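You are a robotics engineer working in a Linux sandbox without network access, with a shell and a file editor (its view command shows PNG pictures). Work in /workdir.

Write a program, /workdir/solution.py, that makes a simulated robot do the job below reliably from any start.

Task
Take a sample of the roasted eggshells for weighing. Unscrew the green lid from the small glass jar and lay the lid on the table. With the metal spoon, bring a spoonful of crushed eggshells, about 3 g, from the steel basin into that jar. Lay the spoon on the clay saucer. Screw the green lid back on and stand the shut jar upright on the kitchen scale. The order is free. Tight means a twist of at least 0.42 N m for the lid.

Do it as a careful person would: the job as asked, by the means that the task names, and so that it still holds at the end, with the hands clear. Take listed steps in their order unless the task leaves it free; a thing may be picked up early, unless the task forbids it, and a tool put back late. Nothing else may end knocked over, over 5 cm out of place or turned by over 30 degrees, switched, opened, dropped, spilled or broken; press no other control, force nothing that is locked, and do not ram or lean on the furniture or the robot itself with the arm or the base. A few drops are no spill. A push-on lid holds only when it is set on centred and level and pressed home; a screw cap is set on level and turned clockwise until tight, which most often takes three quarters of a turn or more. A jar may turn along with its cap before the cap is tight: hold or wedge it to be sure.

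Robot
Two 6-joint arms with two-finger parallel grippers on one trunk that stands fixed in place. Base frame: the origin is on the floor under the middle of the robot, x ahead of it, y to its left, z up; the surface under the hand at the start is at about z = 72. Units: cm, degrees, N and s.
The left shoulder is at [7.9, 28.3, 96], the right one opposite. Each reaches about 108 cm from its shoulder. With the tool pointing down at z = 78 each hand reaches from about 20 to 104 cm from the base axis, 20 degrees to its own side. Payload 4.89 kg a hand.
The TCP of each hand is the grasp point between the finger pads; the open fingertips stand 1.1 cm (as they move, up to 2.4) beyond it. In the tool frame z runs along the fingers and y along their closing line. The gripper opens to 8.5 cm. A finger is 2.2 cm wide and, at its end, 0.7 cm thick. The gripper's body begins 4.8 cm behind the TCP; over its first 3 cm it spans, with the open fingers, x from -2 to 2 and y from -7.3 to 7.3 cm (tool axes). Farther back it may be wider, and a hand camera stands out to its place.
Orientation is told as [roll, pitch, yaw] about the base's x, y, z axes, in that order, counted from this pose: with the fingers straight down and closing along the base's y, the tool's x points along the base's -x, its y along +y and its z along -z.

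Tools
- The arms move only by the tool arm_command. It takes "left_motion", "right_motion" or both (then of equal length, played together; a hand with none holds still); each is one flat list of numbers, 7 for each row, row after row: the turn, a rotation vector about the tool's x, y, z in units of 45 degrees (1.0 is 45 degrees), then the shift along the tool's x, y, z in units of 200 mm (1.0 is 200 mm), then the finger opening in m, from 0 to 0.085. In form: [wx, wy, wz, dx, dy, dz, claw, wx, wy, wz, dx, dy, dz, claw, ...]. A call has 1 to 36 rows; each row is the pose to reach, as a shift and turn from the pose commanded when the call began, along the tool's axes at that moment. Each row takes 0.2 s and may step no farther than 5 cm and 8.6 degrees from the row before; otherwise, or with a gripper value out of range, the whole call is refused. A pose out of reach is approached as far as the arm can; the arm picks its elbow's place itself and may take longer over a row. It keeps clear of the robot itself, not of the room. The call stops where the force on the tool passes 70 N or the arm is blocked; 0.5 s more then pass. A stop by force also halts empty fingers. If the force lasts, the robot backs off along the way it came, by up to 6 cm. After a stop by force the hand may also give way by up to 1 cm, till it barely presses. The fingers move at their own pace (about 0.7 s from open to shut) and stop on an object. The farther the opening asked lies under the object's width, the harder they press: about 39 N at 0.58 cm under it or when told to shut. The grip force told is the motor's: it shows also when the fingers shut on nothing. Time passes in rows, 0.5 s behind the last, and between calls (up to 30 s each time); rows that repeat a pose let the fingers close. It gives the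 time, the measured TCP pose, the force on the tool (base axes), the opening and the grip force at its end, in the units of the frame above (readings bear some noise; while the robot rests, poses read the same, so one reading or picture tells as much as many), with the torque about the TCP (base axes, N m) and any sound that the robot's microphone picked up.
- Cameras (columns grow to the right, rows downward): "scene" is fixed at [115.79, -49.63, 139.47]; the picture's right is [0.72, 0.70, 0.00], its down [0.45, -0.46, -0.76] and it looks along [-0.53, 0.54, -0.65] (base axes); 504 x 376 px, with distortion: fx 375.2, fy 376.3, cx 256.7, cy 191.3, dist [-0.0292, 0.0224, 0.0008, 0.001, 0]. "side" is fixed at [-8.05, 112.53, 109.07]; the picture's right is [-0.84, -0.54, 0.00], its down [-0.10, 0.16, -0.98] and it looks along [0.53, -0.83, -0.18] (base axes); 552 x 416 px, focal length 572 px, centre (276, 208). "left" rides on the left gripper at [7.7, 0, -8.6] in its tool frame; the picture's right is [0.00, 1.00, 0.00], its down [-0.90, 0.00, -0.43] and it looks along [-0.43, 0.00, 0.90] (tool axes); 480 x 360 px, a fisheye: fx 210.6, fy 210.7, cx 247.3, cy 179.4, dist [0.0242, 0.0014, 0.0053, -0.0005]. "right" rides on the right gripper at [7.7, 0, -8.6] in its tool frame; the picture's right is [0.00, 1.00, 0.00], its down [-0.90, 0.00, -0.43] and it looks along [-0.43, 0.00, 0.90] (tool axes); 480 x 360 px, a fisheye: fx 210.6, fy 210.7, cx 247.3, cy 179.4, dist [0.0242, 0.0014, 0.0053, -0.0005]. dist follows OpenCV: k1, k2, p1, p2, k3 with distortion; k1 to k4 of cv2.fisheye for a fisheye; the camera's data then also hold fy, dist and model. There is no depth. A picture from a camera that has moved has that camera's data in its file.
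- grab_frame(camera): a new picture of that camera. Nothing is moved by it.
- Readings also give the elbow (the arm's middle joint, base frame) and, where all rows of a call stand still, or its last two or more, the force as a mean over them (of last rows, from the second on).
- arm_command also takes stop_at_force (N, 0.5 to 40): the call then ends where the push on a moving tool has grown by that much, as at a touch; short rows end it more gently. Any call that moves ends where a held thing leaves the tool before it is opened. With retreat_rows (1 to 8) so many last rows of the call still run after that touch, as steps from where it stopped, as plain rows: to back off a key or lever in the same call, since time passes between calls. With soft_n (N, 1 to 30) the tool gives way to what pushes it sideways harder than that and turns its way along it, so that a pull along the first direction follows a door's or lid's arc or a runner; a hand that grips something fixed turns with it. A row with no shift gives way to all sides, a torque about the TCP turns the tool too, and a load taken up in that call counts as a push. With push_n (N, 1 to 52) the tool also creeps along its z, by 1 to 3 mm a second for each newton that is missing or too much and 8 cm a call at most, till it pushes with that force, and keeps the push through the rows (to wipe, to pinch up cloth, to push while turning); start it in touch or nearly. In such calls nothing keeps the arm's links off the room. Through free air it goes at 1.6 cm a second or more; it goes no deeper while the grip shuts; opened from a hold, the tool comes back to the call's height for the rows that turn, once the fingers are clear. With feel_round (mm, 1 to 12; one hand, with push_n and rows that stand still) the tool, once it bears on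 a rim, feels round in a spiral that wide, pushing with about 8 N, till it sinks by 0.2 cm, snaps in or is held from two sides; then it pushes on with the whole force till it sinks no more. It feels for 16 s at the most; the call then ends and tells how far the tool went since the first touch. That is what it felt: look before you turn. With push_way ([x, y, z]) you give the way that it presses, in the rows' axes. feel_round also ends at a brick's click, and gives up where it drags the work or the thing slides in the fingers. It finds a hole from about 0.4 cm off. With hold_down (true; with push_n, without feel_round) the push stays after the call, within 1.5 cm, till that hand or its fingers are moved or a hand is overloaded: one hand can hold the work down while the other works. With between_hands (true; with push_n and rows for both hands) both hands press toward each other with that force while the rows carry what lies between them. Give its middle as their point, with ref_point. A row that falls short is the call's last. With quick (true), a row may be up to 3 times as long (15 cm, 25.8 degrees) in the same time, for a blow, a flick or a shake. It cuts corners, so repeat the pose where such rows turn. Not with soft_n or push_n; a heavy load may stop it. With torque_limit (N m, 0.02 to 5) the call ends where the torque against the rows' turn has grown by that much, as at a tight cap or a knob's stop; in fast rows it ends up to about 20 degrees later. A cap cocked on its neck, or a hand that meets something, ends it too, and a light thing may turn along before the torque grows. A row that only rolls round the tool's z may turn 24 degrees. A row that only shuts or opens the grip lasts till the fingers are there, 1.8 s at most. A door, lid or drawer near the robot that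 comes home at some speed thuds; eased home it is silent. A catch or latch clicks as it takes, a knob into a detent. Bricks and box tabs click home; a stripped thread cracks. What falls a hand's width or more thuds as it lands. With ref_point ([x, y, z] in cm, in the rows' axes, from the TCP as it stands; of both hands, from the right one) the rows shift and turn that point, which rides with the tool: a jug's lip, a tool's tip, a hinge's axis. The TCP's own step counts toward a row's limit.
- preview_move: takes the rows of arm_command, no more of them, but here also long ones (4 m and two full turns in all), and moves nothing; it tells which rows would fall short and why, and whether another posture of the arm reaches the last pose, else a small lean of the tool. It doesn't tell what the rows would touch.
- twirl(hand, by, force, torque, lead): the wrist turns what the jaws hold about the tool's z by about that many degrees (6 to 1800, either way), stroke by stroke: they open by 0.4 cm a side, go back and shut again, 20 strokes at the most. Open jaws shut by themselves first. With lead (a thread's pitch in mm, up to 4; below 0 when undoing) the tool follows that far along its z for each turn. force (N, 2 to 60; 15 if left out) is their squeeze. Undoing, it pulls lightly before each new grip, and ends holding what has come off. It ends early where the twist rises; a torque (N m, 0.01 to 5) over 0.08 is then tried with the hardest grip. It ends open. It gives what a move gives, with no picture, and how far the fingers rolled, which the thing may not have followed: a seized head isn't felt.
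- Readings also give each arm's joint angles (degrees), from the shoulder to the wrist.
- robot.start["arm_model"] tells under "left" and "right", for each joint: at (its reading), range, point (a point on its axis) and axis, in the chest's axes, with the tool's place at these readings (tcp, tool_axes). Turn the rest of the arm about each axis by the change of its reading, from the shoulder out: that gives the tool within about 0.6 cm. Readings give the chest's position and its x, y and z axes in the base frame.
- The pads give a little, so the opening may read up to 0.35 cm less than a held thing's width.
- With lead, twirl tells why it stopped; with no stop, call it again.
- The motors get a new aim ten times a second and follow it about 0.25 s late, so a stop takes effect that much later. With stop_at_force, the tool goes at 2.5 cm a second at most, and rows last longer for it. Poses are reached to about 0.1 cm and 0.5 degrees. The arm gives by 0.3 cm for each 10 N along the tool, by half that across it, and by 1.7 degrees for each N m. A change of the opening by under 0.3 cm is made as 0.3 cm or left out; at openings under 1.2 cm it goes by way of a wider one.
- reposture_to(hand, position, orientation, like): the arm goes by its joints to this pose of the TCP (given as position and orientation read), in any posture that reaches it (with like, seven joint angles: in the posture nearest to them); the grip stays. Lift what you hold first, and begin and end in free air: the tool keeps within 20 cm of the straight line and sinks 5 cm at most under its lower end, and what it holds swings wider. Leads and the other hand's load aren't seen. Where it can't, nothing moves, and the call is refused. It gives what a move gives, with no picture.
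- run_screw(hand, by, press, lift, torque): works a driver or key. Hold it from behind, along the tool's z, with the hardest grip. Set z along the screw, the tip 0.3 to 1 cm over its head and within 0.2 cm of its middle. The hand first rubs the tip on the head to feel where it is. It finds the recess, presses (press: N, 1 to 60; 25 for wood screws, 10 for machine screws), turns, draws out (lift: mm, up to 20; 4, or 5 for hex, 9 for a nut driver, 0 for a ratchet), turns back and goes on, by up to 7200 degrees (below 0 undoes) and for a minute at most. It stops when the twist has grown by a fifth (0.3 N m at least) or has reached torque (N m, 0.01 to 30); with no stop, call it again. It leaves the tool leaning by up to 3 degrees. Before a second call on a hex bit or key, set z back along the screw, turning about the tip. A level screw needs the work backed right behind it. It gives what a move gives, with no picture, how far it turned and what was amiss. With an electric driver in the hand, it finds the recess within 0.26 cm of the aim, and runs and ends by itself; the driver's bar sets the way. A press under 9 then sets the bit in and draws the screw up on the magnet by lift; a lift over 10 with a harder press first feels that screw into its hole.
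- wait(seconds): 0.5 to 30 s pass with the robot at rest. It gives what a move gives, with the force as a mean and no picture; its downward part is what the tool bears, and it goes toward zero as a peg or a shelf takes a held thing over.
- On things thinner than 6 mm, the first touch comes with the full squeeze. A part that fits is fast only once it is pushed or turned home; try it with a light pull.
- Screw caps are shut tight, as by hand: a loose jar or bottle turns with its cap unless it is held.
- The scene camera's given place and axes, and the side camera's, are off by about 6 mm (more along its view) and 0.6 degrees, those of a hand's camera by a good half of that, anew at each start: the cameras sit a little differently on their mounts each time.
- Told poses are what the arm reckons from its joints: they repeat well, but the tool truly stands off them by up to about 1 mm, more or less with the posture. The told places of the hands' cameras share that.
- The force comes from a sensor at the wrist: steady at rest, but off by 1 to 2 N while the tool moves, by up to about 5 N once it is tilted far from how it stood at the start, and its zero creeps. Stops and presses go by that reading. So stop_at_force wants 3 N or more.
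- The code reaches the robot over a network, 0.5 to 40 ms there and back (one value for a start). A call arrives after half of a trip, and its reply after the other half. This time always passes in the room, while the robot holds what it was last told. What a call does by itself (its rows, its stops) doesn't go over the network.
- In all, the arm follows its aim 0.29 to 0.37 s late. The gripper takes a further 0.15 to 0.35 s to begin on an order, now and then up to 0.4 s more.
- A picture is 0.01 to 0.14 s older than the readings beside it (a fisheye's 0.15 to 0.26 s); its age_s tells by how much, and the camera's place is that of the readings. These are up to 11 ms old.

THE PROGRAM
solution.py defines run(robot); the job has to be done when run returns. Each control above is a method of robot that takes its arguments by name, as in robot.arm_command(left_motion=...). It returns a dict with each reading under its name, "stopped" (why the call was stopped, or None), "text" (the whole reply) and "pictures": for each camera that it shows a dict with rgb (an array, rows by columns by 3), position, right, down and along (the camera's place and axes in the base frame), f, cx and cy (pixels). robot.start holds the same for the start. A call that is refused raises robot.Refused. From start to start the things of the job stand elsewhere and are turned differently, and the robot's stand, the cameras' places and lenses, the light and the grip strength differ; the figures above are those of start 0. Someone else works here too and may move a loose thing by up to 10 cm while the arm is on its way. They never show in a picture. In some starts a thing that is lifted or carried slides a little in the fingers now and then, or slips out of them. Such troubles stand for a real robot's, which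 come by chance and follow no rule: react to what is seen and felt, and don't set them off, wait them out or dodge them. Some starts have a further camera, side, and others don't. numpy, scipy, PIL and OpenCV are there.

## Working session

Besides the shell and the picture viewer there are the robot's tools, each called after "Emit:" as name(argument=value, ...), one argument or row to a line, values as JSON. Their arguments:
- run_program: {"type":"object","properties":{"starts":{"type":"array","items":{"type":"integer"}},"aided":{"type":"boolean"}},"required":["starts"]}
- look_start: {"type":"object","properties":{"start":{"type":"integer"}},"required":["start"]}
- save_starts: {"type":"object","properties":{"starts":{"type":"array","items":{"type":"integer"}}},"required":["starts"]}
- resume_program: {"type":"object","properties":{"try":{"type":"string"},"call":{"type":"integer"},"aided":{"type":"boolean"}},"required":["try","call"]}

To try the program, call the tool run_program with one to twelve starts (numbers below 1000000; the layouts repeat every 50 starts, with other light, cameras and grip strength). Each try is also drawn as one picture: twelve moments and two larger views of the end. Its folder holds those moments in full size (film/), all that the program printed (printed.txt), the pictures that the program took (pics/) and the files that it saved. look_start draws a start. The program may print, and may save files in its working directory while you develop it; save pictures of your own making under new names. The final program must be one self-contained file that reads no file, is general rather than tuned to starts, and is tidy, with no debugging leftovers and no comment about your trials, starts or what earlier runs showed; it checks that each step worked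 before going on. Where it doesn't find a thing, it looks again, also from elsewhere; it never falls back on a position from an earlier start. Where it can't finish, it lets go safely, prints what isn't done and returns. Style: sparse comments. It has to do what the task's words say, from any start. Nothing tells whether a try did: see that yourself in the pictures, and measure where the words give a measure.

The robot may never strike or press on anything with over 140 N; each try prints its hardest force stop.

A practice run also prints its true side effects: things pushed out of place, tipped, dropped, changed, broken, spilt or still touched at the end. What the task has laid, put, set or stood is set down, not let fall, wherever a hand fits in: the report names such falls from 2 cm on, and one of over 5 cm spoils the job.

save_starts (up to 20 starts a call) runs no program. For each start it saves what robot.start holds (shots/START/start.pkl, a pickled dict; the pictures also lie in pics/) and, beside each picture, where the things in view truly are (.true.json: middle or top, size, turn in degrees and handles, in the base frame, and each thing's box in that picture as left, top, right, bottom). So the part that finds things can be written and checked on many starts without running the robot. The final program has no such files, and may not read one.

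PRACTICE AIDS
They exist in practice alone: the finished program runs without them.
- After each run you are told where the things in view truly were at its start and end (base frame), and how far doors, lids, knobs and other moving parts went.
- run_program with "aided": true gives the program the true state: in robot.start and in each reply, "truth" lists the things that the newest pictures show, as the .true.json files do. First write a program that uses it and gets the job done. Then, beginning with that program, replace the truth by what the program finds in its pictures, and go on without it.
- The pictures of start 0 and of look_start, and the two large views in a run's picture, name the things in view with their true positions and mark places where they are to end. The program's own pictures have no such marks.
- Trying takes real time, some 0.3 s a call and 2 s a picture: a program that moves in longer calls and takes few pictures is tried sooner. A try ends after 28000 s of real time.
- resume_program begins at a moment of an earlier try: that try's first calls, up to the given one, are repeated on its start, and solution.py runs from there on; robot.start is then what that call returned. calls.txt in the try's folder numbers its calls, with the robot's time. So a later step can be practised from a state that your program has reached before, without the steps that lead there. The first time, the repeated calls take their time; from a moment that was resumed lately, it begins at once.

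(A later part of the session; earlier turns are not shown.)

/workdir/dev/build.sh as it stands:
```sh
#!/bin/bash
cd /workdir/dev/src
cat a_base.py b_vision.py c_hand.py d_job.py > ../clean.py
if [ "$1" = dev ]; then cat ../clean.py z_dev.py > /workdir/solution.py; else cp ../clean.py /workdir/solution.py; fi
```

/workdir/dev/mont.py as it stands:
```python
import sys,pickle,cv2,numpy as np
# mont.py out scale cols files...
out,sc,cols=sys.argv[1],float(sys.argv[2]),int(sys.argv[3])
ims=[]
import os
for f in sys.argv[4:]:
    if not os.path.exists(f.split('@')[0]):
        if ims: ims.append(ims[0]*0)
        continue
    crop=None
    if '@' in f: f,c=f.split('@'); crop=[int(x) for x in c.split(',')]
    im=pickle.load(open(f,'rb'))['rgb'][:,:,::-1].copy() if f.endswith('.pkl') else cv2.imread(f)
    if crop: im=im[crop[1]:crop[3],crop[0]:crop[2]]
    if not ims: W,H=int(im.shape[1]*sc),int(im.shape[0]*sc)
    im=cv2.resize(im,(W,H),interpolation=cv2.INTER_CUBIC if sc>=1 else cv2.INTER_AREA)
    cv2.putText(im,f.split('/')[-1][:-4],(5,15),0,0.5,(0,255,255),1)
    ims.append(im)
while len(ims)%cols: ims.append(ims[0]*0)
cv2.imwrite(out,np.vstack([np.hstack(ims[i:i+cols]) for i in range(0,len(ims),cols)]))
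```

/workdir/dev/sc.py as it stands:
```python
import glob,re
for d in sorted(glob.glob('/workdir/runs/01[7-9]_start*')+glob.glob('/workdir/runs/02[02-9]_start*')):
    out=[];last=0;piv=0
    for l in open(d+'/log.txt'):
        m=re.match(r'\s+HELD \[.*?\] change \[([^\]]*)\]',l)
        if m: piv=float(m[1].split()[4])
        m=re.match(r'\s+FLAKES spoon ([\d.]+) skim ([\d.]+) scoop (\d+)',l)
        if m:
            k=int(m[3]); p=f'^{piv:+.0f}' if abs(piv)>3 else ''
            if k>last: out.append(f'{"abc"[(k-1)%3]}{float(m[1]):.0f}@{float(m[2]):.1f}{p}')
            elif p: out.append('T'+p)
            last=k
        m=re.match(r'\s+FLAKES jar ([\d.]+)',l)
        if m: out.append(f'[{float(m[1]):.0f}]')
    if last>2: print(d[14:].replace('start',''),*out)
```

```bash
cd /workdir/dev; ./build.sh; ./sm 026 60 | sed 's/\[[0-9]* spoon the sample into the jar: HACK.\] //g'; python sc.py | grep ^026; for d in ../runs/026_*; do ls $d/p*_end.pkl|tail -1|sed 's/$/@170,110,330,290/'; done > f.txt; python mont.py m2.png 1.3 6 $(cat f.txt); grep -n '70 N\|force on the tool pass\|overload' ../runs/026_start164/log.txt | cut -c1-400
```

```text
== 026_start105: s0.0(1.10) s4.6(1.10) JAR=4.0@171 s0.0(1.25) s4.5(1.25) JAR=8.0@189 [330 Done.] 
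== 026_start151: s0.0(1.10) s8.7(1.10) JAR=7.0@213 [356 Done.] 
== 026_start158: [182 spoon the sample into the jar: the left arm stopped: stopped] [212 spoon the sample into the jar: the left arm stopped: stopped] s0.0(1.10) s8.9(1.10) JAR=6.0@262 [266 spoon the sample into the jar: the left arm stopped: stopped] JAR=8.0@274 [428 Done.] 
== 026_start159: [95 steady the jar: the left arm stopped: stopped in row 5 (left] [108 steady the jar: the left arm stopped: stopped in row 5 (left] s0.0(1.10) s3.9(1.10) s0.0(1.27) s2.3(1.27) s0.0(1.50) [252 spoon the sample into the jar: the spoon has turned in the f] [259 Freeing the hands: the left arm stopped: it fell short.] JAR=2.0@271 s0.0(1.50) s3.8(1.50) JAR=4.0@315 s0.0(1.60) s0.0(1.60) s0.0(1.74) s0.0(1.87) s1.8(2.01) JAR=4.0@348 s0.0(2.08) s2.6(2.08) JAR=7.0@366 [496 lay the spoon on the saucer: the left arm stopped: stopped i] [568 Done.] 
== 026_start164: s0.0(1.10) s5.0(1.10) JAR=6.0@174 s0.0(1.23) s6.0(1.23) s0.0(1.14) s0.0(1.14) s0.0(1.25) s2.0(1.37) JAR=6.0@212 s0.0(1.42) s3.5(1.42) s0.0(1.37) s0.0(1.37) [236 spoon the sample into the jar: the spoon has turned in the f] JAR=6.0@254 s0.0(1.44) s0.0(1.44) s2.1(1.52) JAR=7.0@307 [454 Done.] 
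== 026_start175: [144 spoon the sample into the jar: the left arm stopped: stopped] s0.0(1.10) s5.6(1.10) JAR=6.0@190 s0.0(1.21) s5.2(1.21) s0.0(1.14) s1.9(1.14) JAR=8.0@218 [360 Done.] 
== 026_start207: s0.0(1.10) s4.2(1.10) JAR=4.0@175 s0.0(1.26) s0.0(1.26) s3.1(1.43) JAR=7.0@198 [340 Done.] 
== 026_start215: s0.0(1.10) s9.1(1.10) s0.0(1.09) s6.2(1.09) JAR=5.0@202 s0.0(1.18) s3.9(1.18) s0.0(1.16) s0.0(1.16) s1.9(1.28) JAR=6.0@235 s0.0(1.32) s0.0(1.32) s0.0(1.39) s1.4(1.47) JAR=7.0@263 [408 Done.] 
== 026_start268: s0.0(1.10) s5.0(1.10) JAR=4.0@168 s0.0(1.23) s1.6(1.23) s0.0(1.33) s1.2(1.33) s0.0(1.43) s0.0(1.43) s2.1(1.58) JAR=6.0@211 [215 spoon the sample into the jar: the spoon has turned in the f] JAR=6.0@229 s0.0(1.66) s7.6(1.66) s0.0(1.49) s2.7(1.49) JAR=7.0@283 [386 lay the spoon on the saucer: the left arm stopped: it fell s] [439 Done.] 
== 026_start80: s0.0(1.10) s1.8(1.10) s0.0(1.34) s3.0(1.34) [343 spoon the sample into the jar: the spoon has turned in the f] JAR=1.0@357 s0.0(1.54) s9.8(1.54) s0.0(1.48) s7.3(1.48) JAR=6.0@411 [540 lay the spoon on the saucer: the left arm stopped: stopped i] [578 lay the spoon on the saucer: the left arm stopped: stopped i] [634 Done.] 
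== 026_start83: s0.0(1.10) s8.8(1.10) JAR=9.0@341 [486 Done.] 
== 026_start89: s0.0(1.10) s9.8(1.10) s0.0(1.07) s7.1(1.07) JAR=6.0@175 s0.0(1.13) s8.6(1.13) s0.0(0.91) s0.0(0.91) s0.0(0.99) s3.2(1.07) s0.0(1.04) s0.0(1.04) s0.0(1.12) s0.0(1.20) s0.0(1.28) s0.0(1.36) s0.0(1.43) s0.0(1.51) s0.0(1.59) [249 spoon the sample into the jar: no spoonful of the right size] JAR=7.0@266 [414 Done.] 
103:128 open_jar>lay_lid t 165.3 l [35.88, 29.94, 73.58] [-0.1, 0.2, -46.8] F [0.0, 0.4, 0.1] Tz 0.01 w 8.53 0.0 !! ['stops so far: 1, the hardest at 70 N', 'stopped in row 1 (left hand): the force on the tool passed its limit at 70 N (the readings are from after the stop); the commanded pose is now the measured one']
104:129 open_jar>hover_over_lid t 167.1 l [35.81, 29.93, 78.06] [0.0, 0.1, -46.8] F [-0.2, 0.4, -0.1] Tz 0.0 w 8.53 0.1 !! ['stops so far: 1, the hardest at 70 N']
107:133 take_spoon>hover_over_spoon t 173.8 l [31.97, 6.37, 88.14] [-0.4, 30.1, 92.9] F [-1.3, 1.2, 0.0] Tz 0.08 w 8.53 0.0 !! ['stops so far: 1, the hardest at 70 N']
110:137 take_spoon>hover_over_spoon t 176.4 l [32.04, 6.65, 88.16] [-0.4, 30.1, 92.9] F [-1.5, 0.6, 0.1] Tz 0.09 w 8.53 0.0 !! ['stops so far: 1, the hardest at 70 N']
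111:138 take_spoon>hover_over_spoon t 181.0 l [32.05, 6.63, 78.54] [-0.5, 30.1, 92.8] F [-1.7, 1.1, 0.2] Tz 0.11 w 8.53 0.0 !! ['stops so far: 1, the hardest at 70 N']
114:142 take_spoon_leaning>take_spoon t 184.7 l [32.04, 6.63, 78.54] [-0.4, 30.1, 92.8] F [-1.8, 1.1, 0.1] Tz 0.12 w 0.0 31.3 !! ['stops so far: 1, the hardest at 70 N']
115:143 take_spoon_leaning>take_spoon t 185.8 l [31.76, 11.57, 77.01] [-0.3, 30.1, 92.9] F [-1.8, 0.5, 0.1] Tz 0.1 w 0.0 30.9 !! ['stops so far: 1, the hardest at 70 N']
116:144 take_spoon_leaning>take_spoon t 188.2 l [31.81, 11.56, 74.9] [-0.3, 29.9, 92.9] F [-1.2, 1.0, 0.7] Tz 0.1 w 0.0 31.8 !! ['stops so far: 1, the hardest at 70 N', "stopped in row 9 (left hand): the force on the tool changed by as much as was asked; the commanded pose now lies on the row's line, as far along as the tool got"]
117:145 take_spoon_leaning>take_spoon t 189.1 l [31.81, 11.58, 77.01] [-0.3, 29.9, 93.0] F [-1.4, 0.4, 0.2] Tz 0.06 w 0.0 30.4 !! ['stops so far: 1, the hardest at 70 N']
118:147 take_spoon>hover_over_spoon t 191.1 l [32.0, 6.58, 88.04] [-0.1, 30.0, 92.8] F [-0.9, 1.9, -0.2] Tz 0.05 w 8.53 0.0 !! ['stops so far: 1, the hardest at 70 N']
119:148 take_spoon>hover_over_spoon t 195.6 l [32.05, 6.61, 78.48] [-0.1, 30.1, 92.8] F [-1.1, 1.3, 0.6] Tz 0.07 w 8.53 0.0 !! ['stops so far: 1, the hardest at 70 N']
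122:151 take_spoon_leaning>take_spoon t 199.0 l [32.05, 6.61, 78.48] [-0.1, 30.1, 92.8] F [-1.3, 1.2, 0.5] Tz 0.09 w 2.4 0.1 !! ['stops so far: 1, the hardest at 70 N']
123:152 take_spoon_leaning>take_spoon t 199.9 l [32.08, 6.6, 76.98] [-0.2, 30.1, 92.8] F [-1.7, 1.4, -0.2] Tz 0.12 w 2.4 0.1 !! ['stops so far: 1, the hardest at 70 N']
124:153 take_spoon_leaning>take_spoon t 202.6 l [32.07, 6.56, 74.62] [-0.1, 30.1, 92.8] F [-1.7, 1.6, 1.2] Tz 0.1 w 2.4 0.0 !! ['stops so far: 1, the hardest at 70 N', "stopped in row 11 (left hand): the force on the tool changed by as much as was asked; the commanded pose now lies on the row's line, as far along as the tool got"]
125:154 take_spoon_leaning>take_spoon t 203.5 l [32.08, 6.54, 74.79] [-0.2, 30.1, 92.8] F [-1.7, 1.1, -0.1] Tz 0.13 w 2.4 0.0 !! ['stops so far: 1, the hardest at 70 N']
126:155 take_spoon_leaning>take_spoon t 205.0 l [32.09, 6.54, 74.8] [-0.2, 30.1, 92.8] F [-1.7, 0.9, 0.2] Tz 0.13 w 0.93 41.6 !! ['stops so far: 1, the hardest at 70 N']
127:156 take_spoon_leaning>take_spoon t 206.3 l [32.1, 6.57, 78.75] [-0.1, 30.0, 92.8] F [-1.0, 1.0, -0.6] Tz 0.05 w 0.93 41.9 !! ['stops so far: 1, the hardest at 70 N']
128:157 fill_jar>carry_spoon t 214.3 l [45.86, 29.9, 81.2] [0.0, 30.0, -120.1] F [-0.2, -0.5, 1.2] Tz 0.03 w 0.93 41.4 !! ['stops so far: 1, the hardest at 70 N']
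129:158 fill_jar>carry_spoon t 215.2 l [45.87, 29.93, 78.9] [0.0, 30.0, -120.1] F [-0.1, -0.4, 1.0] Tz 0.02 w 0.93 41.7 !! ['stops so far: 1, the hardest at 70 N']
130:159 carry_out>fill_jar t 218.3 l [57.06, 16.62, 94.96] [0.2, 30.0, -150.0] F [-0.6, 0.4, 0.9] Tz -0.06 w 0.93 41.5 !! ['stops so far: 1, the hardest at 70 N']
131:160 check_spoon>sweep t 219.4 l [57.13, 16.64, 92.37] [0.2, 42.0, -150.0] F [-0.6, 0.2, 2.0] Tz -0.06 w 0.93 41.2 !! ['stops so far: 1, the hardest at 70 N']
135:163 scoop>sweep t 222.9 l [58.7, 15.53, 94.21] [0.1, -5.2, -150.1] F [-0.4, 0.2, -0.3] Tz 0.0 w 0.93 41.0 !! ['stops so far: 1, the hardest at 70 N']
136:164 scoop>sweep t 227.6 l [57.84, 17.1, 89.7] [-0.1, 54.5, -150.3] F [-1.6, -0.1, 2.2] Tz -0.09 w 0.93 41.9 !! ['stops so far: 1, the hardest at 70 N']
137:165 check_spoon>sweep t 228.7 l [57.31, 16.81, 92.36] [-0.2, 41.8, -150.3] F [-0.6, 0.5, 1.2] Tz -0.08 w 0.93 41.5 !! ['stops so far: 1, the hardest at 70 N']
141:168 pour>sweep t 238.0 l [53.73, 12.42, 92.05] [0.1, -56.3, -150.2] F [-0.4, 0.1, -2.2] Tz 0.06 w 0.85 42.1 !! ['stops so far: 1, the hardest at 70 N']
142:169 pour>sweep t 239.3 l [54.76, 13.02, 91.9] [0.5, -62.6, -150.5] F [-1.0, 0.9, -2.0] Tz 0.16 w 0.85 41.4 !! ['stops so far: 1, the hardest at 70 N']
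143:170 pour>sweep t 242.8 l [46.01, 8.02, 94.65] [0.0, 9.4, -150.0] F [-0.2, -0.1, 0.3] Tz 0.0 w 0.85 42.0 !! ['stops so far: 1, the hardest at 70 N']
144:171 fill_jar>look_into_jar t 244.8 l [51.85, 6.45, 89.64] [21.2, 25.2, -149.8] F [-1.9, 1.0, 0.9] Tz -0.06 w 0.85 42.2 !! ['stops so far: 1, the hardest at 70 N']
146:174 fill_jar>look_into_jar t 247.2 l [50.65, 8.47, 89.64] [21.2, 25.2, -149.9] F [-1.6, 0.2, 0.9] Tz 0.0 w 0.85 41.0 !! ['stops so far: 1, the hardest at 70 N']
149:177 carry_out>fill_jar t 250.2 l [57.43, 16.87, 94.93] [0.3, 29.3, -150.1] F [-1.2, -0.3, 1.3] Tz -0.01 w 0.85 41.9 !! ['stops so far: 1, the hardest at 70 N']
150:178 check_spoon>sweep t 251.3 l [57.43, 16.82, 92.41] [0.0, 41.2, -150.2] F [-1.2, 0.8, 1.5] Tz -0.13 w 0.85 41.5 !! ['stops so far: 1, the hardest at 70 N']
154:181 scoop>sweep t 254.7 l [58.54, 20.82, 93.93] [0.1, -1.0, -150.2] F [-0.4, -0.5, -0.2] Tz -0.01 w 0.8 41.8 !! ['stops so far: 1, the hardest at 70 N']
155:182 scoop>sweep t 259.6 l [58.54, 17.09, 89.92] [0.2, 58.9, -150.1] F [-2.4, 0.0, 2.3] Tz -0.15 w 0.8 42.4 !! ['stops so far: 1, the hardest at 70 N']
156:183 check_spoon>sweep t 260.8 l [58.08, 16.85, 92.41] [0.0, 46.1, -150.1] F [-1.0, 0.2, 1.7] Tz -0.09 w 0.8 41.9 !! ['stops so far: 1, the hardest at 70 N']
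160:186 tip_back>sweep t 264.0 l [55.76, 16.16, 93.24] [0.0, 11.0, -150.1] F [0.2, 0.2, 0.5] Tz 0.01 w 0.8 42.2 !! ['stops so far: 1, the hardest at 70 N']
161:187 tip_back>sweep t 268.8 l [60.26, 18.61, 100.03] [0.1, 5.7, -149.9] F [-0.3, 0.2, 0.3] Tz 0.0 w 0.8 41.8 !! ['stops so far: 1, the hardest at 70 N']
162:188 check_spoon>sweep t 270.7 l [58.48, 17.46, 92.52] [0.4, 47.8, -150.0] F [-1.3, 0.5, 2.3] Tz -0.1 w 0.8 41.6 !! ['stops so far: 1, the hardest at 70 N']
166:191 scoop>sweep t 274.1 l [62.34, 13.04, 93.83] [0.2, 2.6, -150.0] F [-0.1, 0.1, 0.4] Tz -0.02 w 0.8 42.0 !! ['stops so far: 1, the hardest at 70 N']
167:192 scoop>sweep t 279.1 l [58.47, 17.52, 90.06] [0.2, 62.5, -149.8] F [-2.2, 0.3, 3.0] Tz -0.17 w 0.8 41.9 !! ['stops so far: 1, the hardest at 70 N']
168:193 check_spoon>sweep t 280.2 l [58.03, 17.28, 92.5] [-0.2, 49.7, -150.0] F [-1.9, 0.3, 2.5] Tz -0.16 w 0.8 41.9 !! ['stops so far: 1, the hardest at 70 N']
172:196 scoop>sweep t 283.6 l [59.39, 15.97, 93.5] [0.0, 1.3, -149.9] F [-0.4, -0.3, -0.5] Tz -0.01 w 0.8 41.8 !! ['stops so far: 1, the hardest at 70 N']
173:197 scoop>sweep t 288.2 l [58.7, 17.66, 90.07] [-0.2, 61.4, -150.0] F [-1.3, 0.6, 2.8] Tz -0.17 w 0.8 41.7 !! ['stops so far: 1, the hardest at 70 N']
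174:198 check_spoon>sweep t 289.3 l [58.25, 17.39, 92.5] [0.0, 48.5, -149.8] F [-1.0, 0.1, 1.6] Tz -0.07 w 0.8 42.0 !! ['stops so far: 1, the hardest at 70 N']
178:201 scoop>sweep t 292.8 l [58.71, 21.29, 93.79] [0.1, 1.2, -150.1] F [0.1, -1.1, -0.7] Tz 0.0 w 0.8 41.9 !! ['stops so far: 1, the hardest at 70 N']
179:202 scoop>sweep t 297.5 l [58.7, 17.61, 90.12] [0.2, 61.1, -150.1] F [-1.8, -0.1, 1.9] Tz -0.12 w 0.8 41.4 !! ['stops so far: 1, the hardest at 70 N']
180:203 check_spoon>sweep t 298.6 l [58.28, 17.4, 92.59] [0.0, 48.3, -150.1] F [-1.6, 0.3, 1.1] Tz -0.14 w 0.8 41.4 !! ['stops so far: 1, the hardest at 70 N']
184:206 pour>sweep t 307.9 l [53.73, 12.44, 91.1] [0.1, -49.2, -150.3] F [-1.2, 0.1, -1.8] Tz 0.08 w 0.8 41.3 !! ['stops so far: 1, the hardest at 70 N']
185:207 pour>sweep t 309.2 l [54.63, 13.0, 90.94] [0.4, -55.4, -150.5] F [-1.2, 0.0, -1.5] Tz 0.06 w 0.8 41.7 !! ['stops so far: 1, the hardest at 70 N']
186:208 pour>sweep t 312.5 l [46.85, 8.45, 94.26] [0.2, 16.6, -150.0] F [-0.6, 0.3, 0.5] Tz -0.03 w 0.75 42.2 !! ['stops so far: 1, the hardest at 70 N']
187:209 fill_jar>look_into_jar t 314.4 l [51.87, 6.42, 89.73] [21.2, 25.3, -150.0] F [-1.9, 1.2, 0.9] Tz -0.06 w 0.75 42.0 !! ['stops so far: 1, the hardest at 70 N']
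189:212 fill_jar>look_into_jar t 316.8 l [50.68, 8.46, 89.5] [21.1, 24.8, -150.0] F [-1.3, 0.2, 0.9] Tz -0.04 w 0.75 41.7 !! ['stops so far: 1, the hardest at 70 N']
192:215 carry_out>fill_jar t 320.0 l [58.34, 17.39, 94.74] [-0.1, 36.1, -149.9] F [-1.0, -0.7, 0.4] Tz -0.02 w 0.75 41.6 !! ['stops so far: 1, the hardest at 70 N']
193:216 check_spoon>sweep t 321.1 l [58.31, 17.32, 92.39] [-0.3, 48.1, -150.1] F [-1.2, 0.6, 2.0] Tz -0.12 w 0.75 41.7 !! ['stops so far: 1, the hardest at 70 N']
197:219 scoop>sweep t 324.6 l [62.75, 13.29, 93.31] [-0.3, 3.8, -149.9] F [-0.2, 0.3, -0.5] Tz -0.02 w 0.75 41.9 !! ['stops so far: 1, the hardest at 70 N']
198:220 scoop>sweep t 329.5 l [58.85, 17.8, 90.04] [0.0, 63.9, -149.9] F [-1.9, 0.2, 3.1] Tz -0.14 w 0.75 42.0 !! ['stops so far: 1, the hardest at 70 N']
199:221 check_spoon>sweep t 330.6 l [58.44, 17.57, 92.39] [0.1, 51.0, -149.7] F [-1.6, 0.2, 1.2] Tz -0.14 w 0.75 42.4 !! ['stops so far: 1, the hardest at 70 N']
203:224 tip_back>sweep t 333.9 l [55.9, 16.2, 93.12] [0.1, 13.5, -149.8] F [-0.4, -0.6, 0.5] Tz 0.02 w 0.75 42.1 !! ['stops so far: 1, the hardest at 70 N']
204:225 tip_back>sweep t 339.1 l [60.43, 18.57, 99.97] [-0.2, 8.6, -149.9] F [0.0, 0.5, -0.3] Tz -0.01 w 0.75 41.1 !! ['stops so far: 1, the hardest at 70 N']
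205:226 check_spoon>sweep t 341.1 l [58.44, 17.47, 92.47] [-0.1, 50.6, -150.2] F [-1.2, 0.0, 1.8] Tz -0.09 w 0.75 41.9 !! ['stops so far: 1, the hardest at 70 N']
209:229 scoop>sweep t 344.6 l [59.71, 16.11, 93.18] [-0.1, 3.0, -150.0] F [0.2, -0.4, 0.2] Tz 0.01 w 0.75 42.0 !! ['stops so far: 1, the hardest at 70 N']
210:230 scoop>sweep t 349.1 l [59.01, 17.77, 90.05] [-0.2, 62.9, -150.3] F [-2.2, 0.4, 2.8] Tz -0.21 w 0.75 42.0 !! ['stops so far: 1, the hardest at 70 N']
211:231 check_spoon>sweep t 350.2 l [58.59, 17.57, 92.41] [-0.3, 50.1, -150.3] F [-0.9, 0.2, 1.1] Tz -0.09 w 0.75 41.9 !! ['stops so far: 1, the hardest at 70 N']
215:234 scoop>sweep t 353.7 l [59.03, 21.42, 93.28] [0.1, 2.9, -150.1] F [0.2, 0.3, 0.1] Tz 0.0 w 0.72 42.1 !! ['stops so far: 1, the hardest at 70 N']
216:235 scoop>sweep t 358.5 l [58.99, 17.76, 90.05] [0.0, 62.9, -150.2] F [-2.0, 0.7, 3.1] Tz -0.22 w 0.72 42.0 !! ['stops so far: 1, the hardest at 70 N']
217:236 check_spoon>sweep t 359.6 l [58.58, 17.55, 92.39] [-0.2, 49.8, -150.3] F [-1.2, 0.1, 2.0] Tz -0.09 w 0.72 41.3 !! ['stops so far: 1, the hardest at 70 N']
221:240 carry_out>free_hands t 363.1 l [58.64, 17.55, 97.44] [-0.1, 49.8, -150.2] F [-1.5, 0.5, 1.9] Tz -0.18 w 0.68 41.4 !! ['stops so far: 1, the hardest at 70 N']
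222:241 free_hands>sweep t 364.2 l [58.04, 17.37, 94.98] [-0.3, 47.8, -150.3] F [-1.4, 0.6, 1.8] Tz -0.15 w 0.68 41.5 !! ['stops so far: 1, the hardest at 70 N']
223:242 tip_back>sweep t 365.7 l [55.5, 16.11, 93.64] [0.0, 22.8, -150.1] F [0.3, 0.4, 1.3] Tz -0.02 w 0.68 41.5 !! ['stops so far: 1, the hardest at 70 N']
224:243 tip_back>sweep t 371.2 l [60.12, 18.51, 100.37] [0.0, 17.8, -149.9] F [-0.4, -0.3, 1.2] Tz 0.02 w 0.65 41.0 !! ['stops so far: 1, the hardest at 70 N']
225:244 lay_spoon>carry_spoon t 375.4 l [44.09, 45.78, 76.91] [-0.3, 48.0, -105.2] F [0.8, -1.1, 1.5] Tz 0.14 w 0.65 40.5 !! ['stops so far: 1, the hardest at 70 N']
226:245 park_spoon>lay_spoon t 377.3 l [44.19, 45.84, 75.73] [-0.3, 48.1, -105.1] F [0.5, -0.9, 2.7] Tz 0.04 w 0.65 40.7 !! ['stops so far: 1, the hardest at 70 N', "stopped in row 7 (left hand): the force on the tool changed by as much as was asked; the commanded pose now lies on the row's line, as far along as the tool got"]
< truncated lines 85-130 >
...r: 1, the hardest at 70 N']
296:321 shut_jar>grip_top t 493.7 l [52.78, 11.91, 83.71] [0.2, -0.1, -134.8] F [-0.1, -2.4, 2.8] Tz 0.02 w 6.53 41.6 !! ['stops so far: 1, the hardest at 70 N']
297:323 shut_jar>grip_top t 495.6 l [52.79, 11.9, 83.71] [0.1, -0.1, -134.9] F [0.1, -1.7, 1.0] Tz -0.09 w 6.53 40.9 !! ['stops so far: 1, the hardest at 70 N']
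298:325 carry_out>shut_jar t 498.2 l [52.82, 11.86, 83.71] [-0.1, -0.1, -134.8] F [-0.5, -0.5, 0.1] Tz 0.0 w 8.53 0.0 !! ['stops so far: 1, the hardest at 70 N']
299:326 shut_jar>grip_top t 500.1 l [52.81, 11.86, 83.71] [0.0, -0.1, -44.9] F [0.7, -0.2, -0.1] Tz 0.03 w 8.53 0.0 !! ['stops so far: 1, the hardest at 70 N']
300:327 shut_jar>grip_top t 501.0 l [52.81, 11.86, 83.71] [0.0, 0.0, -45.0] F [0.6, -0.3, -0.2] Tz 0.03 w 8.53 0.0 !! ['stops so far: 1, the hardest at 70 N']
301:329 shut_jar>grip_top t 504.2 l [52.92, 11.95, 83.76] [0.0, 0.0, -45.0] F [1.5, 2.4, 2.7] Tz -0.04 w 6.53 41.8 !! ['stops so far: 1, the hardest at 70 N']
302:331 shut_jar>grip_top t 506.2 l [52.92, 11.99, 83.76] [-0.1, -0.1, -45.0] F [1.0, -1.0, 3.8] Tz 0.09 w 6.53 41.3 !! ['stops so far: 1, the hardest at 70 N']
303:333 carry_out>shut_jar t 508.5 l [52.91, 11.97, 83.67] [-0.1, 0.0, -44.9] F [-0.2, -0.4, 0.6] Tz 0.0 w 8.53 0.0 !! ['stops so far: 1, the hardest at 70 N']
304:334 take_lid>hover_over_lid t 511.6 l [35.5, 29.9, 78.07] [-0.4, 0.3, -46.0] F [0.0, 0.1, 1.2] Tz 0.02 w 8.53 0.1 !! ['stops so far: 1, the hardest at 70 N']
307:337 set_lid_on>take_lid t 514.7 l [35.46, 29.86, 76.55] [-0.2, 0.3, -0.7] F [-0.5, 0.0, 0.1] Tz 0.0 w 8.53 0.0 !! ['stops so far: 1, the hardest at 70 N']
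308:338 set_lid_on>take_lid t 516.5 l [35.47, 29.89, 73.87] [-0.2, 0.3, -0.8] F [0.3, 0.2, -0.1] Tz 0.01 w 8.53 0.1 !! ['stops so far: 1, the hardest at 70 N']
309:339 set_lid_on>take_lid t 518.5 l [35.47, 29.89, 73.89] [-0.2, 0.3, -0.8] F [0.4, 0.0, 0.2] Tz 0.01 w 7.08 41.7 !! ['stops so far: 1, the hardest at 70 N']
310:340 set_lid_on>take_lid t 519.8 l [35.47, 29.89, 73.89] [-0.2, 0.3, -0.8] F [0.7, -0.2, 0.1] Tz 0.01 w 8.53 0.1 !! ['stops so far: 1, the hardest at 70 N']
311:341 set_lid_on>take_lid t 521.7 l [35.47, 29.88, 73.84] [-0.3, 0.3, -90.7] F [-0.2, 0.2, 1.0] Tz 0.02 w 8.53 0.0 !! ['stops so far: 1, the hardest at 70 N']
312:342 set_lid_on>take_lid t 523.9 l [35.47, 29.88, 73.88] [-0.1, 0.0, -90.7] F [0.2, -0.1, 0.9] Tz 0.0 w 7.12 41.6 !! ['stops so far: 1, the hardest at 70 N']
313:343 shut_jar>set_lid_on t 527.6 l [52.93, 11.96, 85.25] [-0.2, 0.3, -45.0] F [0.1, 0.3, 0.7] Tz 0.0 w 7.12 41.5 !! ['stops so far: 1, the hardest at 70 N']
314:345 shut_jar>set_lid_on t 532.4 l [52.94, 11.98, 83.82] [-0.2, 0.3, -45.1] F [0.0, 0.0, 0.1] Tz 0.02 w 7.12 41.7 !! ['stops so far: 1, the hardest at 70 N', "stopped in row 16 (left hand): the force on the tool changed by as much as was asked; the commanded pose now lies on the row's line, as far along as the tool got"]
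315:346 shut_jar>set_lid_on t 536.1 l [52.97, 11.97, 83.73] [0.0, 0.2, -134.6] F [1.2, -1.0, 4.7] Tz 0.08 w 7.12 41.8 !! ['stops so far: 1, the hardest at 70 N']
316:347 set_lid_on>lift_lid t 537.4 l [52.97, 11.96, 83.73] [-0.1, 0.0, -134.9] F [0.9, 0.6, -2.2] Tz 0.06 w 7.12 42.0 !! ['stops so far: 1, the hardest at 70 N']
317:349 set_lid_on>lift_lid t 539.5 l [52.97, 11.99, 83.95] [-0.1, 0.0, -135.0] F [1.2, -0.1, -8.5] Tz 0.06 w 7.12 41.3 !! ['stops so far: 1, the hardest at 70 N']
318:351 set_lid_on>lift_lid t 541.5 l [52.95, 11.99, 83.71] [0.0, -0.2, -135.0] F [1.0, -0.3, 3.3] Tz 0.04 w 7.12 42.5 !! ['stops so far: 1, the hardest at 70 N']
319:352 carry_out>shut_jar t 542.8 l [52.9, 12.06, 83.52] [0.0, -0.2, -135.0] F [0.0, -0.5, 0.4] Tz 0.01 w 8.53 0.0 !! ['stops so far: 1, the hardest at 70 N']
320:353 shut_jar>screw_tight t 544.7 l [52.94, 11.98, 83.49] [-0.2, 0.1, -45.2] F [0.1, 0.5, 0.4] Tz 0.0 w 8.53 0.0 !! ['stops so far: 1, the hardest at 70 N']
321:354 screw_tight>grip_top t 545.6 l [52.95, 11.99, 83.49] [-0.2, 0.1, -45.3] F [0.1, 0.4, 0.5] Tz 0.0 w 8.53 0.0 !! ['stops so far: 1, the hardest at 70 N']
322:356 screw_tight>grip_top t 548.8 l [52.96, 11.98, 83.51] [-0.3, 0.1, -45.3] F [-0.3, 0.5, 3.1] Tz -0.01 w 7.08 42.2 !! ['stops so far: 1, the hardest at 70 N']
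323:358 shut_jar>screw_tight t 554.2 l [52.97, 11.96, 83.39] [-0.2, 0.1, -134.7] F [0.9, 0.2, 3.0] Tz 0.08 w 7.08 41.8 !! ['stops so far: 1, the hardest at 70 N']
324:359 shut_jar>screw_tight t 555.5 l [52.94, 11.96, 83.35] [-0.2, 0.1, -135.2] F [-0.3, -0.1, -0.4] Tz 0.01 w 8.47 0.0 !! ['stops so far: 1, the hardest at 70 N']
325:360 shut_jar>screw_tight t 557.4 l [52.95, 11.95, 83.37] [-0.1, 0.1, -45.1] F [0.1, -0.1, 0.8] Tz 0.0 w 8.47 0.1 !! ['stops so far: 1, the hardest at 70 N']
326:361 screw_tight>grip_top t 558.3 l [52.95, 11.95, 83.37] [-0.1, 0.1, -45.2] F [0.2, 0.1, 0.5] Tz 0.0 w 8.47 0.1 !! ['stops so far: 1, the hardest at 70 N']
327:363 screw_tight>grip_top t 561.3 l [52.96, 11.96, 83.48] [-0.1, 0.2, -45.3] F [0.2, 0.0, 3.3] Tz 0.01 w 7.12 41.9 !! ['stops so far: 1, the hardest at 70 N']
328:365 shut_jar>screw_tight t 566.2 l [52.9, 12.01, 83.39] [-0.1, 0.1, -120.7] F [0.2, 0.5, 1.0] Tz -0.49 w 7.12 41.7 !! ['stops so far: 1, the hardest at 70 N', 'stopped in row 17 (left hand): the torque grew by the amount asked; the commanded pose is now the measured one']
329:366 shut_jar>screw_tight t 567.1 l [52.94, 11.98, 83.4] [0.0, 0.1, -121.7] F [0.4, -0.7, 1.5] Tz 0.32 w 7.12 41.6 !! ['stops so far: 1, the hardest at 70 N']
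330:367 shut_jar>screw_tight t 568.1 l [52.95, 11.98, 83.4] [0.0, 0.1, -124.3] F [0.3, -0.2, 0.9] Tz 0.54 w 7.12 41.4 !! ['stops so far: 1, the hardest at 70 N']
331:368 shut_jar>screw_tight t 569.0 l [52.97, 11.99, 83.39] [0.0, 0.1, -127.1] F [-0.5, -0.1, 0.5] Tz 0.65 w 7.12 41.3 !! ['stops so far: 1, the hardest at 70 N']
332:369 shut_jar>screw_tight t 569.9 l [52.98, 11.99, 83.39] [0.0, 0.0, -129.7] F [0.3, -0.7, -0.2] Tz 0.71 w 7.12 40.9 !! ['stops so far: 1, the hardest at 70 N']
333:370 shut_jar>screw_tight t 570.8 l [52.99, 11.99, 83.39] [0.0, 0.1, -129.4] F [0.1, -0.5, -0.3] Tz 0.54 w 7.12 41.6 !! ['stops so far: 1, the hardest at 70 N']
334:371 shut_jar>screw_tight t 572.1 l [52.99, 11.99, 83.39] [0.0, 0.1, -130.2] F [-0.3, -0.5, -0.3] Tz 0.0 w 8.53 0.0 !! ['stops so far: 1, the hardest at 70 N']
335:372 carry_out>shut_jar t 573.2 l [52.99, 11.98, 87.62] [0.0, 0.1, -130.2] F [-0.6, 0.0, 0.0] Tz -0.02 w 8.53 0.0 !! ['stops so far: 1, the hardest at 70 N']
338:375 carry_out>leave_jar t 577.1 l [44.62, 39.71, 97.94] [0.2, -0.1, -89.8] F [0.6, -0.2, -0.4] Tz 0.01 w 8.53 0.1 !! ['stops so far: 1, the hardest at 70 N']
339:376 leave_jar>let_go_of_jar t 578.2 r [52.88, 10.57, 77.28] [0.5, -59.8, 89.0] F [-2.6, 1.8, 0.3] Tz -0.28 w 8.53 0.1 !! ['stops so far: 1, the hardest at 70 N']
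340:377 leave_jar>let_go_of_jar t 580.1 r [52.89, 7.1, 77.25] [0.4, -59.8, 88.5] F [-2.1, 2.0, -0.2] Tz -0.24 w 8.53 0.0 !! ['stops so far: 1, the hardest at 70 N']
341:378 leave_jar>let_go_of_jar t 581.2 r [52.89, 7.09, 81.92] [0.4, -59.8, 88.5] F [-2.1, 2.0, -0.4] Tz -0.23 w 8.53 0.1 !! ['stops so far: 1, the hardest at 70 N']
342:379 leave_jar>let_go_of_jar t 582.7 r [52.89, -0.9, 94.02] [0.3, -59.9, 88.5] F [-2.8, 1.8, 0.3] Tz -0.33 w 8.53 0.1 !! ['stops so far: 1, the hardest at 70 N']
343:381 find_pan>search t 587.1 r [63.98, -27.96, 100.04] [0.1, 11.9, 0.2] F [0.1, 0.1, -1.0] Tz 0.0 w 8.53 0.1 !! ['stops so far: 1, the hardest at 70 N']
346:384 carry_jar>hover_over_lid t 591.8 r [52.92, 12.02, 87.57] [0.0, -0.1, 0.1] F [-0.4, -0.4, -0.4] Tz 0.0 w 8.53 0.0 !! ['stops so far: 1, the hardest at 70 N']
349:387 hover_over_lid>calibrate t 594.5 r [52.92, 12.02, 87.57] [0.1, -0.2, 45.0] F [0.1, -0.5, -0.1] Tz -0.01 w 8.53 0.0 !! ['stops so far: 1, the hardest at 70 N']
352:390 hover_over_lid>calibrate t 597.5 r [52.92, 12.02, 87.56] [-0.1, -0.2, -44.9] F [-0.2, -0.3, -0.5] Tz 0.0 w 8.53 0.1 !! ['stops so far: 1, the hardest at 70 N']
355:393 hover_over_lid>calibrate t 600.2 r [52.92, 12.03, 87.58] [0.0, -0.2, 0.0] F [-0.1, -0.4, -0.6] Tz 0.0 w 8.53 0.0 !! ['stops so far: 1, the hardest at 70 N']
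358:396 carry_jar>hover_over_lid t 602.2 r [52.92, 12.03, 87.58] [0.0, -0.2, 0.0] F [0.0, -0.3, -0.9] Tz 0.0 w 8.53 0.0 !! ['stops so far: 1, the hardest at 70 N']
361:399 weigh_jar>carry_jar t 604.3 r [52.79, 12.15, 86.06] [0.0, -0.2, 0.0] F [-0.7, -0.6, -0.3] Tz 0.01 w 8.53 0.1 !! ['stops so far: 1, the hardest at 70 N']
362:400 weigh_jar>carry_jar t 606.1 r [52.78, 12.15, 83.2] [0.0, -0.2, 0.0] F [-0.4, 0.0, 0.2] Tz 0.0 w 8.53 0.1 !! ['stops so far: 1, the hardest at 70 N']
363:401 weigh_jar>carry_jar t 608.3 r [52.77, 12.11, 83.24] [0.0, -0.2, 0.0] F [-0.5, 0.1, 0.0] Tz 0.0 w 7.12 41.7 !! ['stops so far: 1, the hardest at 70 N']
364:402 weigh_jar>carry_jar t 615.6 r [68.07, -31.33, 86.16] [0.0, -0.2, 0.0] F [-0.4, -0.6, -2.6] Tz 0.0 w 7.12 41.8 !! ['stops so far: 1, the hardest at 70 N']
365:403 weigh_jar>carry_jar t 617.5 r [68.11, -31.35, 85.03] [0.0, -0.2, 0.0] F [-0.5, 0.0, -1.9] Tz 0.0 w 7.12 41.6 !! ['stops so far: 1, the hardest at 70 N', "stopped in row 7 (right hand): the force on the tool changed by as much as was asked; the commanded pose now lies on the row's line, as far along as the tool got"]
366:404 weigh_jar>carry_jar t 619.0 r [68.1, -31.35, 85.04] [0.0, -0.2, 0.0] F [-0.3, -0.3, 0.2] Tz 0.0 w 8.53 0.2 !! ['stops so far: 1, the hardest at 70 N']
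367:405 carry_jar>hover_over_lid t 620.1 r [68.06, -31.36, 89.38] [0.0, -0.2, 0.0] F [0.4, -0.1, -0.8] Tz -0.03 w 8.53 0.1 !! ['stops so far: 1, the hardest at 70 N']
370:409 find_pan>search t 623.0 r [64.04, -27.96, 100.02] [-0.1, 12.0, 0.0] F [0.6, -0.3, -1.1] Tz -0.02 w 8.53 0.2 !! ['stops so far: 1, the hardest at 70 N']
373:412 put_spoon_away>right_hand_aside t 627.7 r [48.02, -67.95, 102.0] [0.0, 0.0, 0.2] F [0.1, -0.1, -0.7] Tz -0.02 w 8.53 0.0 !! ['stops so far: 1, the hardest at 70 N']
374:414 take_spoon>hover_over_spoon t 629.9 l [44.0, 44.66, 88.08] [0.1, 30.0, -104.7] F [0.2, -0.7, 1.7] Tz 0.03 w 8.53 0.0 !! ['stops so far: 1, the hardest at 70 N']
377:418 take_spoon>hover_over_spoon t 632.3 l [43.45, 43.98, 88.03] [0.0, 30.0, -104.2] F [0.6, -0.7, 0.5] Tz 0.07 w 8.53 0.0 !! ['stops so far: 1, the hardest at 70 N']
378:419 take_spoon>hover_over_spoon t 636.9 l [43.47, 43.95, 78.45] [0.1, 30.0, -104.2] F [0.5, -0.7, 0.7] Tz 0.1 w 8.53 0.0 !! ['stops so far: 1, the hardest at 70 N']
381:423 take_spoon_leaning>take_spoon t 640.4 l [43.46, 43.95, 78.45] [0.1, 30.0, -104.2] F [0.7, -1.0, 0.4] Tz 0.12 w 0.0 33.4 !! ['stops so far: 1, the hardest at 70 N']
382:424 take_spoon_leaning>take_spoon t 641.5 l [42.24, 39.02, 76.98] [0.1, 30.2, -104.1] F [0.8, -0.6, 1.0] Tz 0.08 w 0.0 33.8 !! ['stops so far: 1, the hardest at 70 N']
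383:425 take_spoon_leaning>take_spoon t 643.9 l [42.27, 39.05, 74.87] [0.1, 30.0, -104.2] F [1.1, 0.2, 1.8] Tz 0.09 w 0.0 31.5 !! ['stops so far: 1, the hardest at 70 N', "stopped in row 9 (left hand): the force on the tool changed by as much as was asked; the commanded pose now lies on the row's line, as far along as the tool got"]
384:426 take_spoon_leaning>take_spoon t 644.8 l [42.25, 39.05, 76.98] [0.1, 30.0, -104.2] F [0.3, -0.3, 1.1] Tz 0.02 w 0.0 33.5 !! ['stops so far: 1, the hardest at 70 N']
385:428 take_spoon>hover_over_spoon t 646.8 l [43.41, 43.95, 88.11] [0.1, 29.8, -104.4] F [0.6, -1.0, 0.8] Tz 0.09 w 8.53 0.0 !! ['stops so far: 1, the hardest at 70 N']
386:429 take_spoon>hover_over_spoon t 651.3 l [43.47, 43.9, 78.51] [0.1, 29.9, -104.4] F [0.4, -0.7, 0.9] Tz 0.05 w 8.53 0.1 !! ['stops so far: 1, the hardest at 70 N']
389:432 take_spoon_leaning>take_spoon t 654.4 l [43.46, 43.89, 78.5] [0.1, 29.9, -104.4] F [0.2, -0.7, 0.9] Tz 0.03 w 2.35 0.1 !! ['stops so far: 1, the hardest at 70 N']
390:433 take_spoon_leaning>take_spoon t 655.3 l [43.96, 45.85, 77.05] [0.1, 29.8, -104.4] F [0.9, -1.0, 0.8] Tz 0.08 w 2.35 0.1 !! ['stops so far: 1, the hardest at 70 N']
391:434 take_spoon_leaning>take_spoon t 658.0 l [44.01, 45.87, 74.64] [0.1, 29.9, -104.4] F [1.3, -0.9, 1.5] Tz 0.07 w 2.35 0.2 !! ['stops so far: 1, the hardest at 70 N', "stopped in row 11 (left hand): the force on the tool changed by as much as was asked; the commanded pose now lies on the row's line, as far along as the tool got"]
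392:435 take_spoon_leaning>take_spoon t 658.9 l [43.98, 45.89, 74.78] [0.2, 29.9, -104.4] F [0.6, -0.9, 0.5] Tz 0.09 w 2.35 0.0 !! ['stops so far: 1, the hardest at 70 N']
393:436 take_spoon_leaning>take_spoon t 660.4 l [43.98, 45.89, 74.78] [0.1, 29.9, -104.4] F [1.0, -1.1, 1.0] Tz 0.12 w 0.75 41.7 !! ['stops so far: 1, the hardest at 70 N']
394:437 take_spoon_leaning>take_spoon t 661.7 l [44.0, 45.88, 78.76] [0.2, 29.8, -104.4] F [0.5, -0.6, 0.6] Tz 0.07 w 0.75 42.0 !! ['stops so far: 1, the hardest at 70 N']
395:440 put_spoon_away>carry_spoon t 667.3 l [30.35, -15.99, 80.52] [-0.1, 23.0, 160.4] F [-1.0, 1.0, -0.1] Tz -0.06 w 0.75 41.5 !! ['stops so far: 1, the hardest at 70 N']
396:441 carry_out>put_spoon_away t 668.6 l [30.35, -15.98, 87.54] [-0.1, 23.0, 160.4] F [-0.9, 0.1, 0.0] Tz 0.0 w 0.75 41.8 !! ['stops so far: 1, the hardest at 70 N']
399:444 carry_out>put_spoon_away t 671.0 l [29.92, -16.16, 80.54] [-0.1, 23.1, 160.4] F [-1.3, 0.6, 1.0] Tz -0.01 w 0.75 42.3 !! ['stops so far: 1, the hardest at 70 N']
402:447 lay_spoon>carry_spoon t 673.1 l [29.7, -15.88, 78.62] [-0.1, 23.1, 160.4] F [-1.4, 0.2, 0.0] Tz 0.01 w 0.75 42.0 !! ['stops so far: 1, the hardest at 70 N']
403:448 put_spoon_away>lay_spoon t 675.6 l [29.7, -15.91, 76.66] [-0.1, 23.1, 160.4] F [-1.4, -0.7, 1.7] Tz 0.03 w 0.75 41.6 !! ['stops so far: 1, the hardest at 70 N', "stopped in row 10 (left hand): the force on the tool changed by as much as was asked; the commanded pose now lies on the row's line, as far along as the tool got"]
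404:449 put_spoon_away>lay_spoon t 676.9 l [29.7, -15.9, 76.66] [-0.1, 23.1, 160.4] F [-1.2, 0.2, 0.7] Tz 0.01 w 2.4 0.1 !! ['stops so far: 1, the hardest at 70 N']
405:450 put_spoon_away>lay_spoon t 678.2 l [29.68, -15.9, 80.63] [-0.1, 23.0, 160.4] F [-1.2, 0.3, 0.2] Tz -0.03 w 2.4 0.0 !! ['stops so far: 1, the hardest at 70 N']
406:451 put_spoon_away>lay_spoon t 680.2 l [29.66, -15.83, 88.06] [0.0, 23.2, 160.4] F [-1.1, 0.4, 0.2] Tz -0.04 w 8.53 0.1 !! ['stops so far: 1, the hardest at 70 N']
409:454  t 683.1 l [29.67, -15.82, 94.06] [0.0, 23.2, 160.4] F [-1.2, 0.4, 0.1] Tz -0.01 w 8.53 0.1 !! ['stops so far: 1, the hardest at 70 N']
411:455  t 687.2 l [49.95, 20.02, 100.03] [0.2, -0.2, -89.9] F [0.0, -0.9, -0.1] Tz 0.01 w 8.53 0.1 !! ['stops so far: 1, the hardest at 70 N']
413:458  t 691.5 r [58.91, -31.27, 91.96] [-0.1, 0.1, 0.2] F [0.0, -0.7, -0.1] Tz -0.01 w 8.53 0.0 !! ['stops so far: 1, the hardest at 70 N']Traceback (most recent call last):
  File "/workdir/dev/sc.py", line 4, in <module>
    for l in open(d+'/log.txt'):
             ~~~~^^^^^^^^^^^^^^
FileNotFoundError: [Errno 2] No such file or directory: '/workdir/runs/023_start125/log.txt'
```

View /workdir/dev/m2.png

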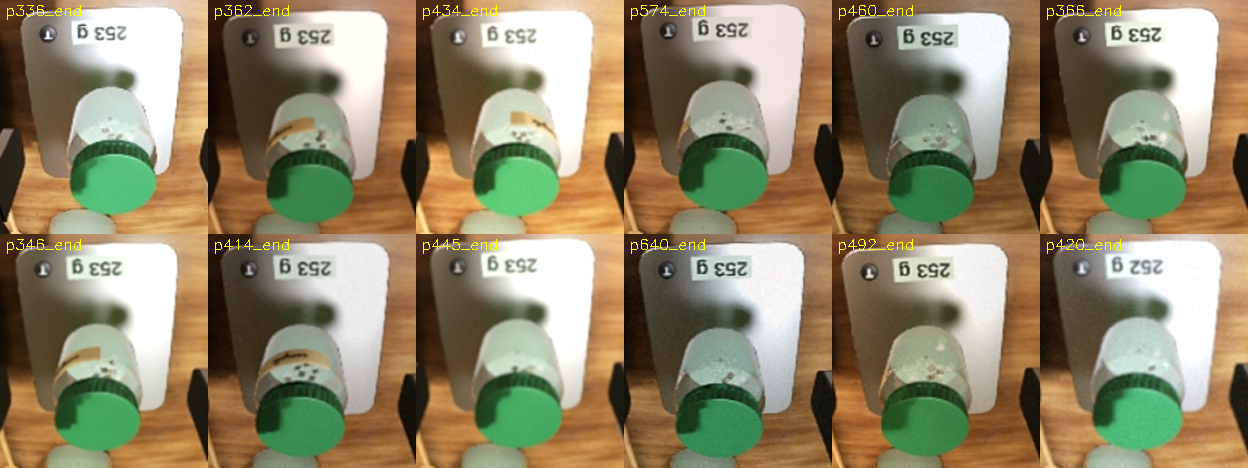

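```bash
cd /workdir/dev; sed -i "s|^sed -E |sed -E -e \"s/ ?!! \\\\[.stops so far[^']*'\\\\]//\" -e \"s/.stops so far[^']*', //\" |" lg; ./lg 026_start164 116 136 | cut -c1-220; ls ../runs/026_start164/p13*; grep -n '^12[5-9]' ../runs/026_start164/calls.txt | cut -c1-300
```

```text
116 grip_top t 145.5 l [52.83 11.91 83.55] [0.1 0.0 -135.2] F [0.3 -0.1 0.9] Tz 0.0 w 8.53 0.2
118 grip_top t 149.0 l [52.82 11.88 83.56] [0.2 0.0 -135.2] F [0.1 -0.3 0.8] Tz 0.01 w 7.08 40.8
120 open_jar t 153.1 l [52.94 11.89 83.61] [0.2 -0.2 -45.0] F [3.4 0.5 -0.1] Tz -0.01 w 7.08 41.3
121 lift_lid t 154.4 l [52.87 11.89 83.98] [0.2 -0.2 -45.1] F [2.5 0.6 -1.0] Tz 0.03 w 7.08 41.6
123 lift_lid t 156.5 l [52.91 11.89 84.43] [0.1 -0.1 -45.2] F [0.3 0.0 0.6] Tz -0.01 w 7.08 42.1
125 lift_lid t 158.9 l [52.88 11.89 85.59] [0.1 -0.1 -45.3] F [-0.2 0.1 -0.2] Tz -0.02 w 7.08 41.0
126 lay_lid t 162.4 l [35.84 29.95 75.3] [0.0 0.1 -46.8] F [0.2 0.5 0.3] Tz 0.0 w 7.05 38.8
127 lay_lid t 164.7 l [35.87 29.96 73.63] [0.0 0.1 -46.7] F [-11.5 1.4 47.4] Tz -0.6 w 7.08 38.9 !! [TOUCH]
128 lay_lid t 165.3 l [35.88 29.94 73.58] [-0.1 0.2 -46.8] F [0.0 0.4 0.1] Tz 0.01 w 8.53 0.0 !! ['stopped in row 1 (left hand): the force on the tool passed its limit at 70 N (the readings are from after the stop); the 
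129 hover_over_lid t 167.1 l [35.81 29.93 78.06] [0.0 0.1 -46.8] F [-0.2 0.4 -0.1] Tz 0.0 w 8.53 0.1
 FIND lid [35.59 29.88 73.5 ] yaw 0.0 score 0.59 z 73.78 
133 hover_over_spoon t 173.8 l [31.97 6.37 88.14] [-0.4 30.1 92.9] F [-1.3 1.2 0.0] Tz 0.08 w 8.53 0.0
 FIND spoon [32.06 6.61 72. ] yaw 273.0 score 0.51 z 72.00 
../runs/026_start164/p131_hover_over_lid.pkl
../runs/026_start164/p135_hover_over_spoon.pkl
125:125 158.9 s arm_command
126:126 162.4 s arm_command
127:127 164.7 s arm_command
128:128 165.3 s arm_command
129:129 167.1 s arm_command
```

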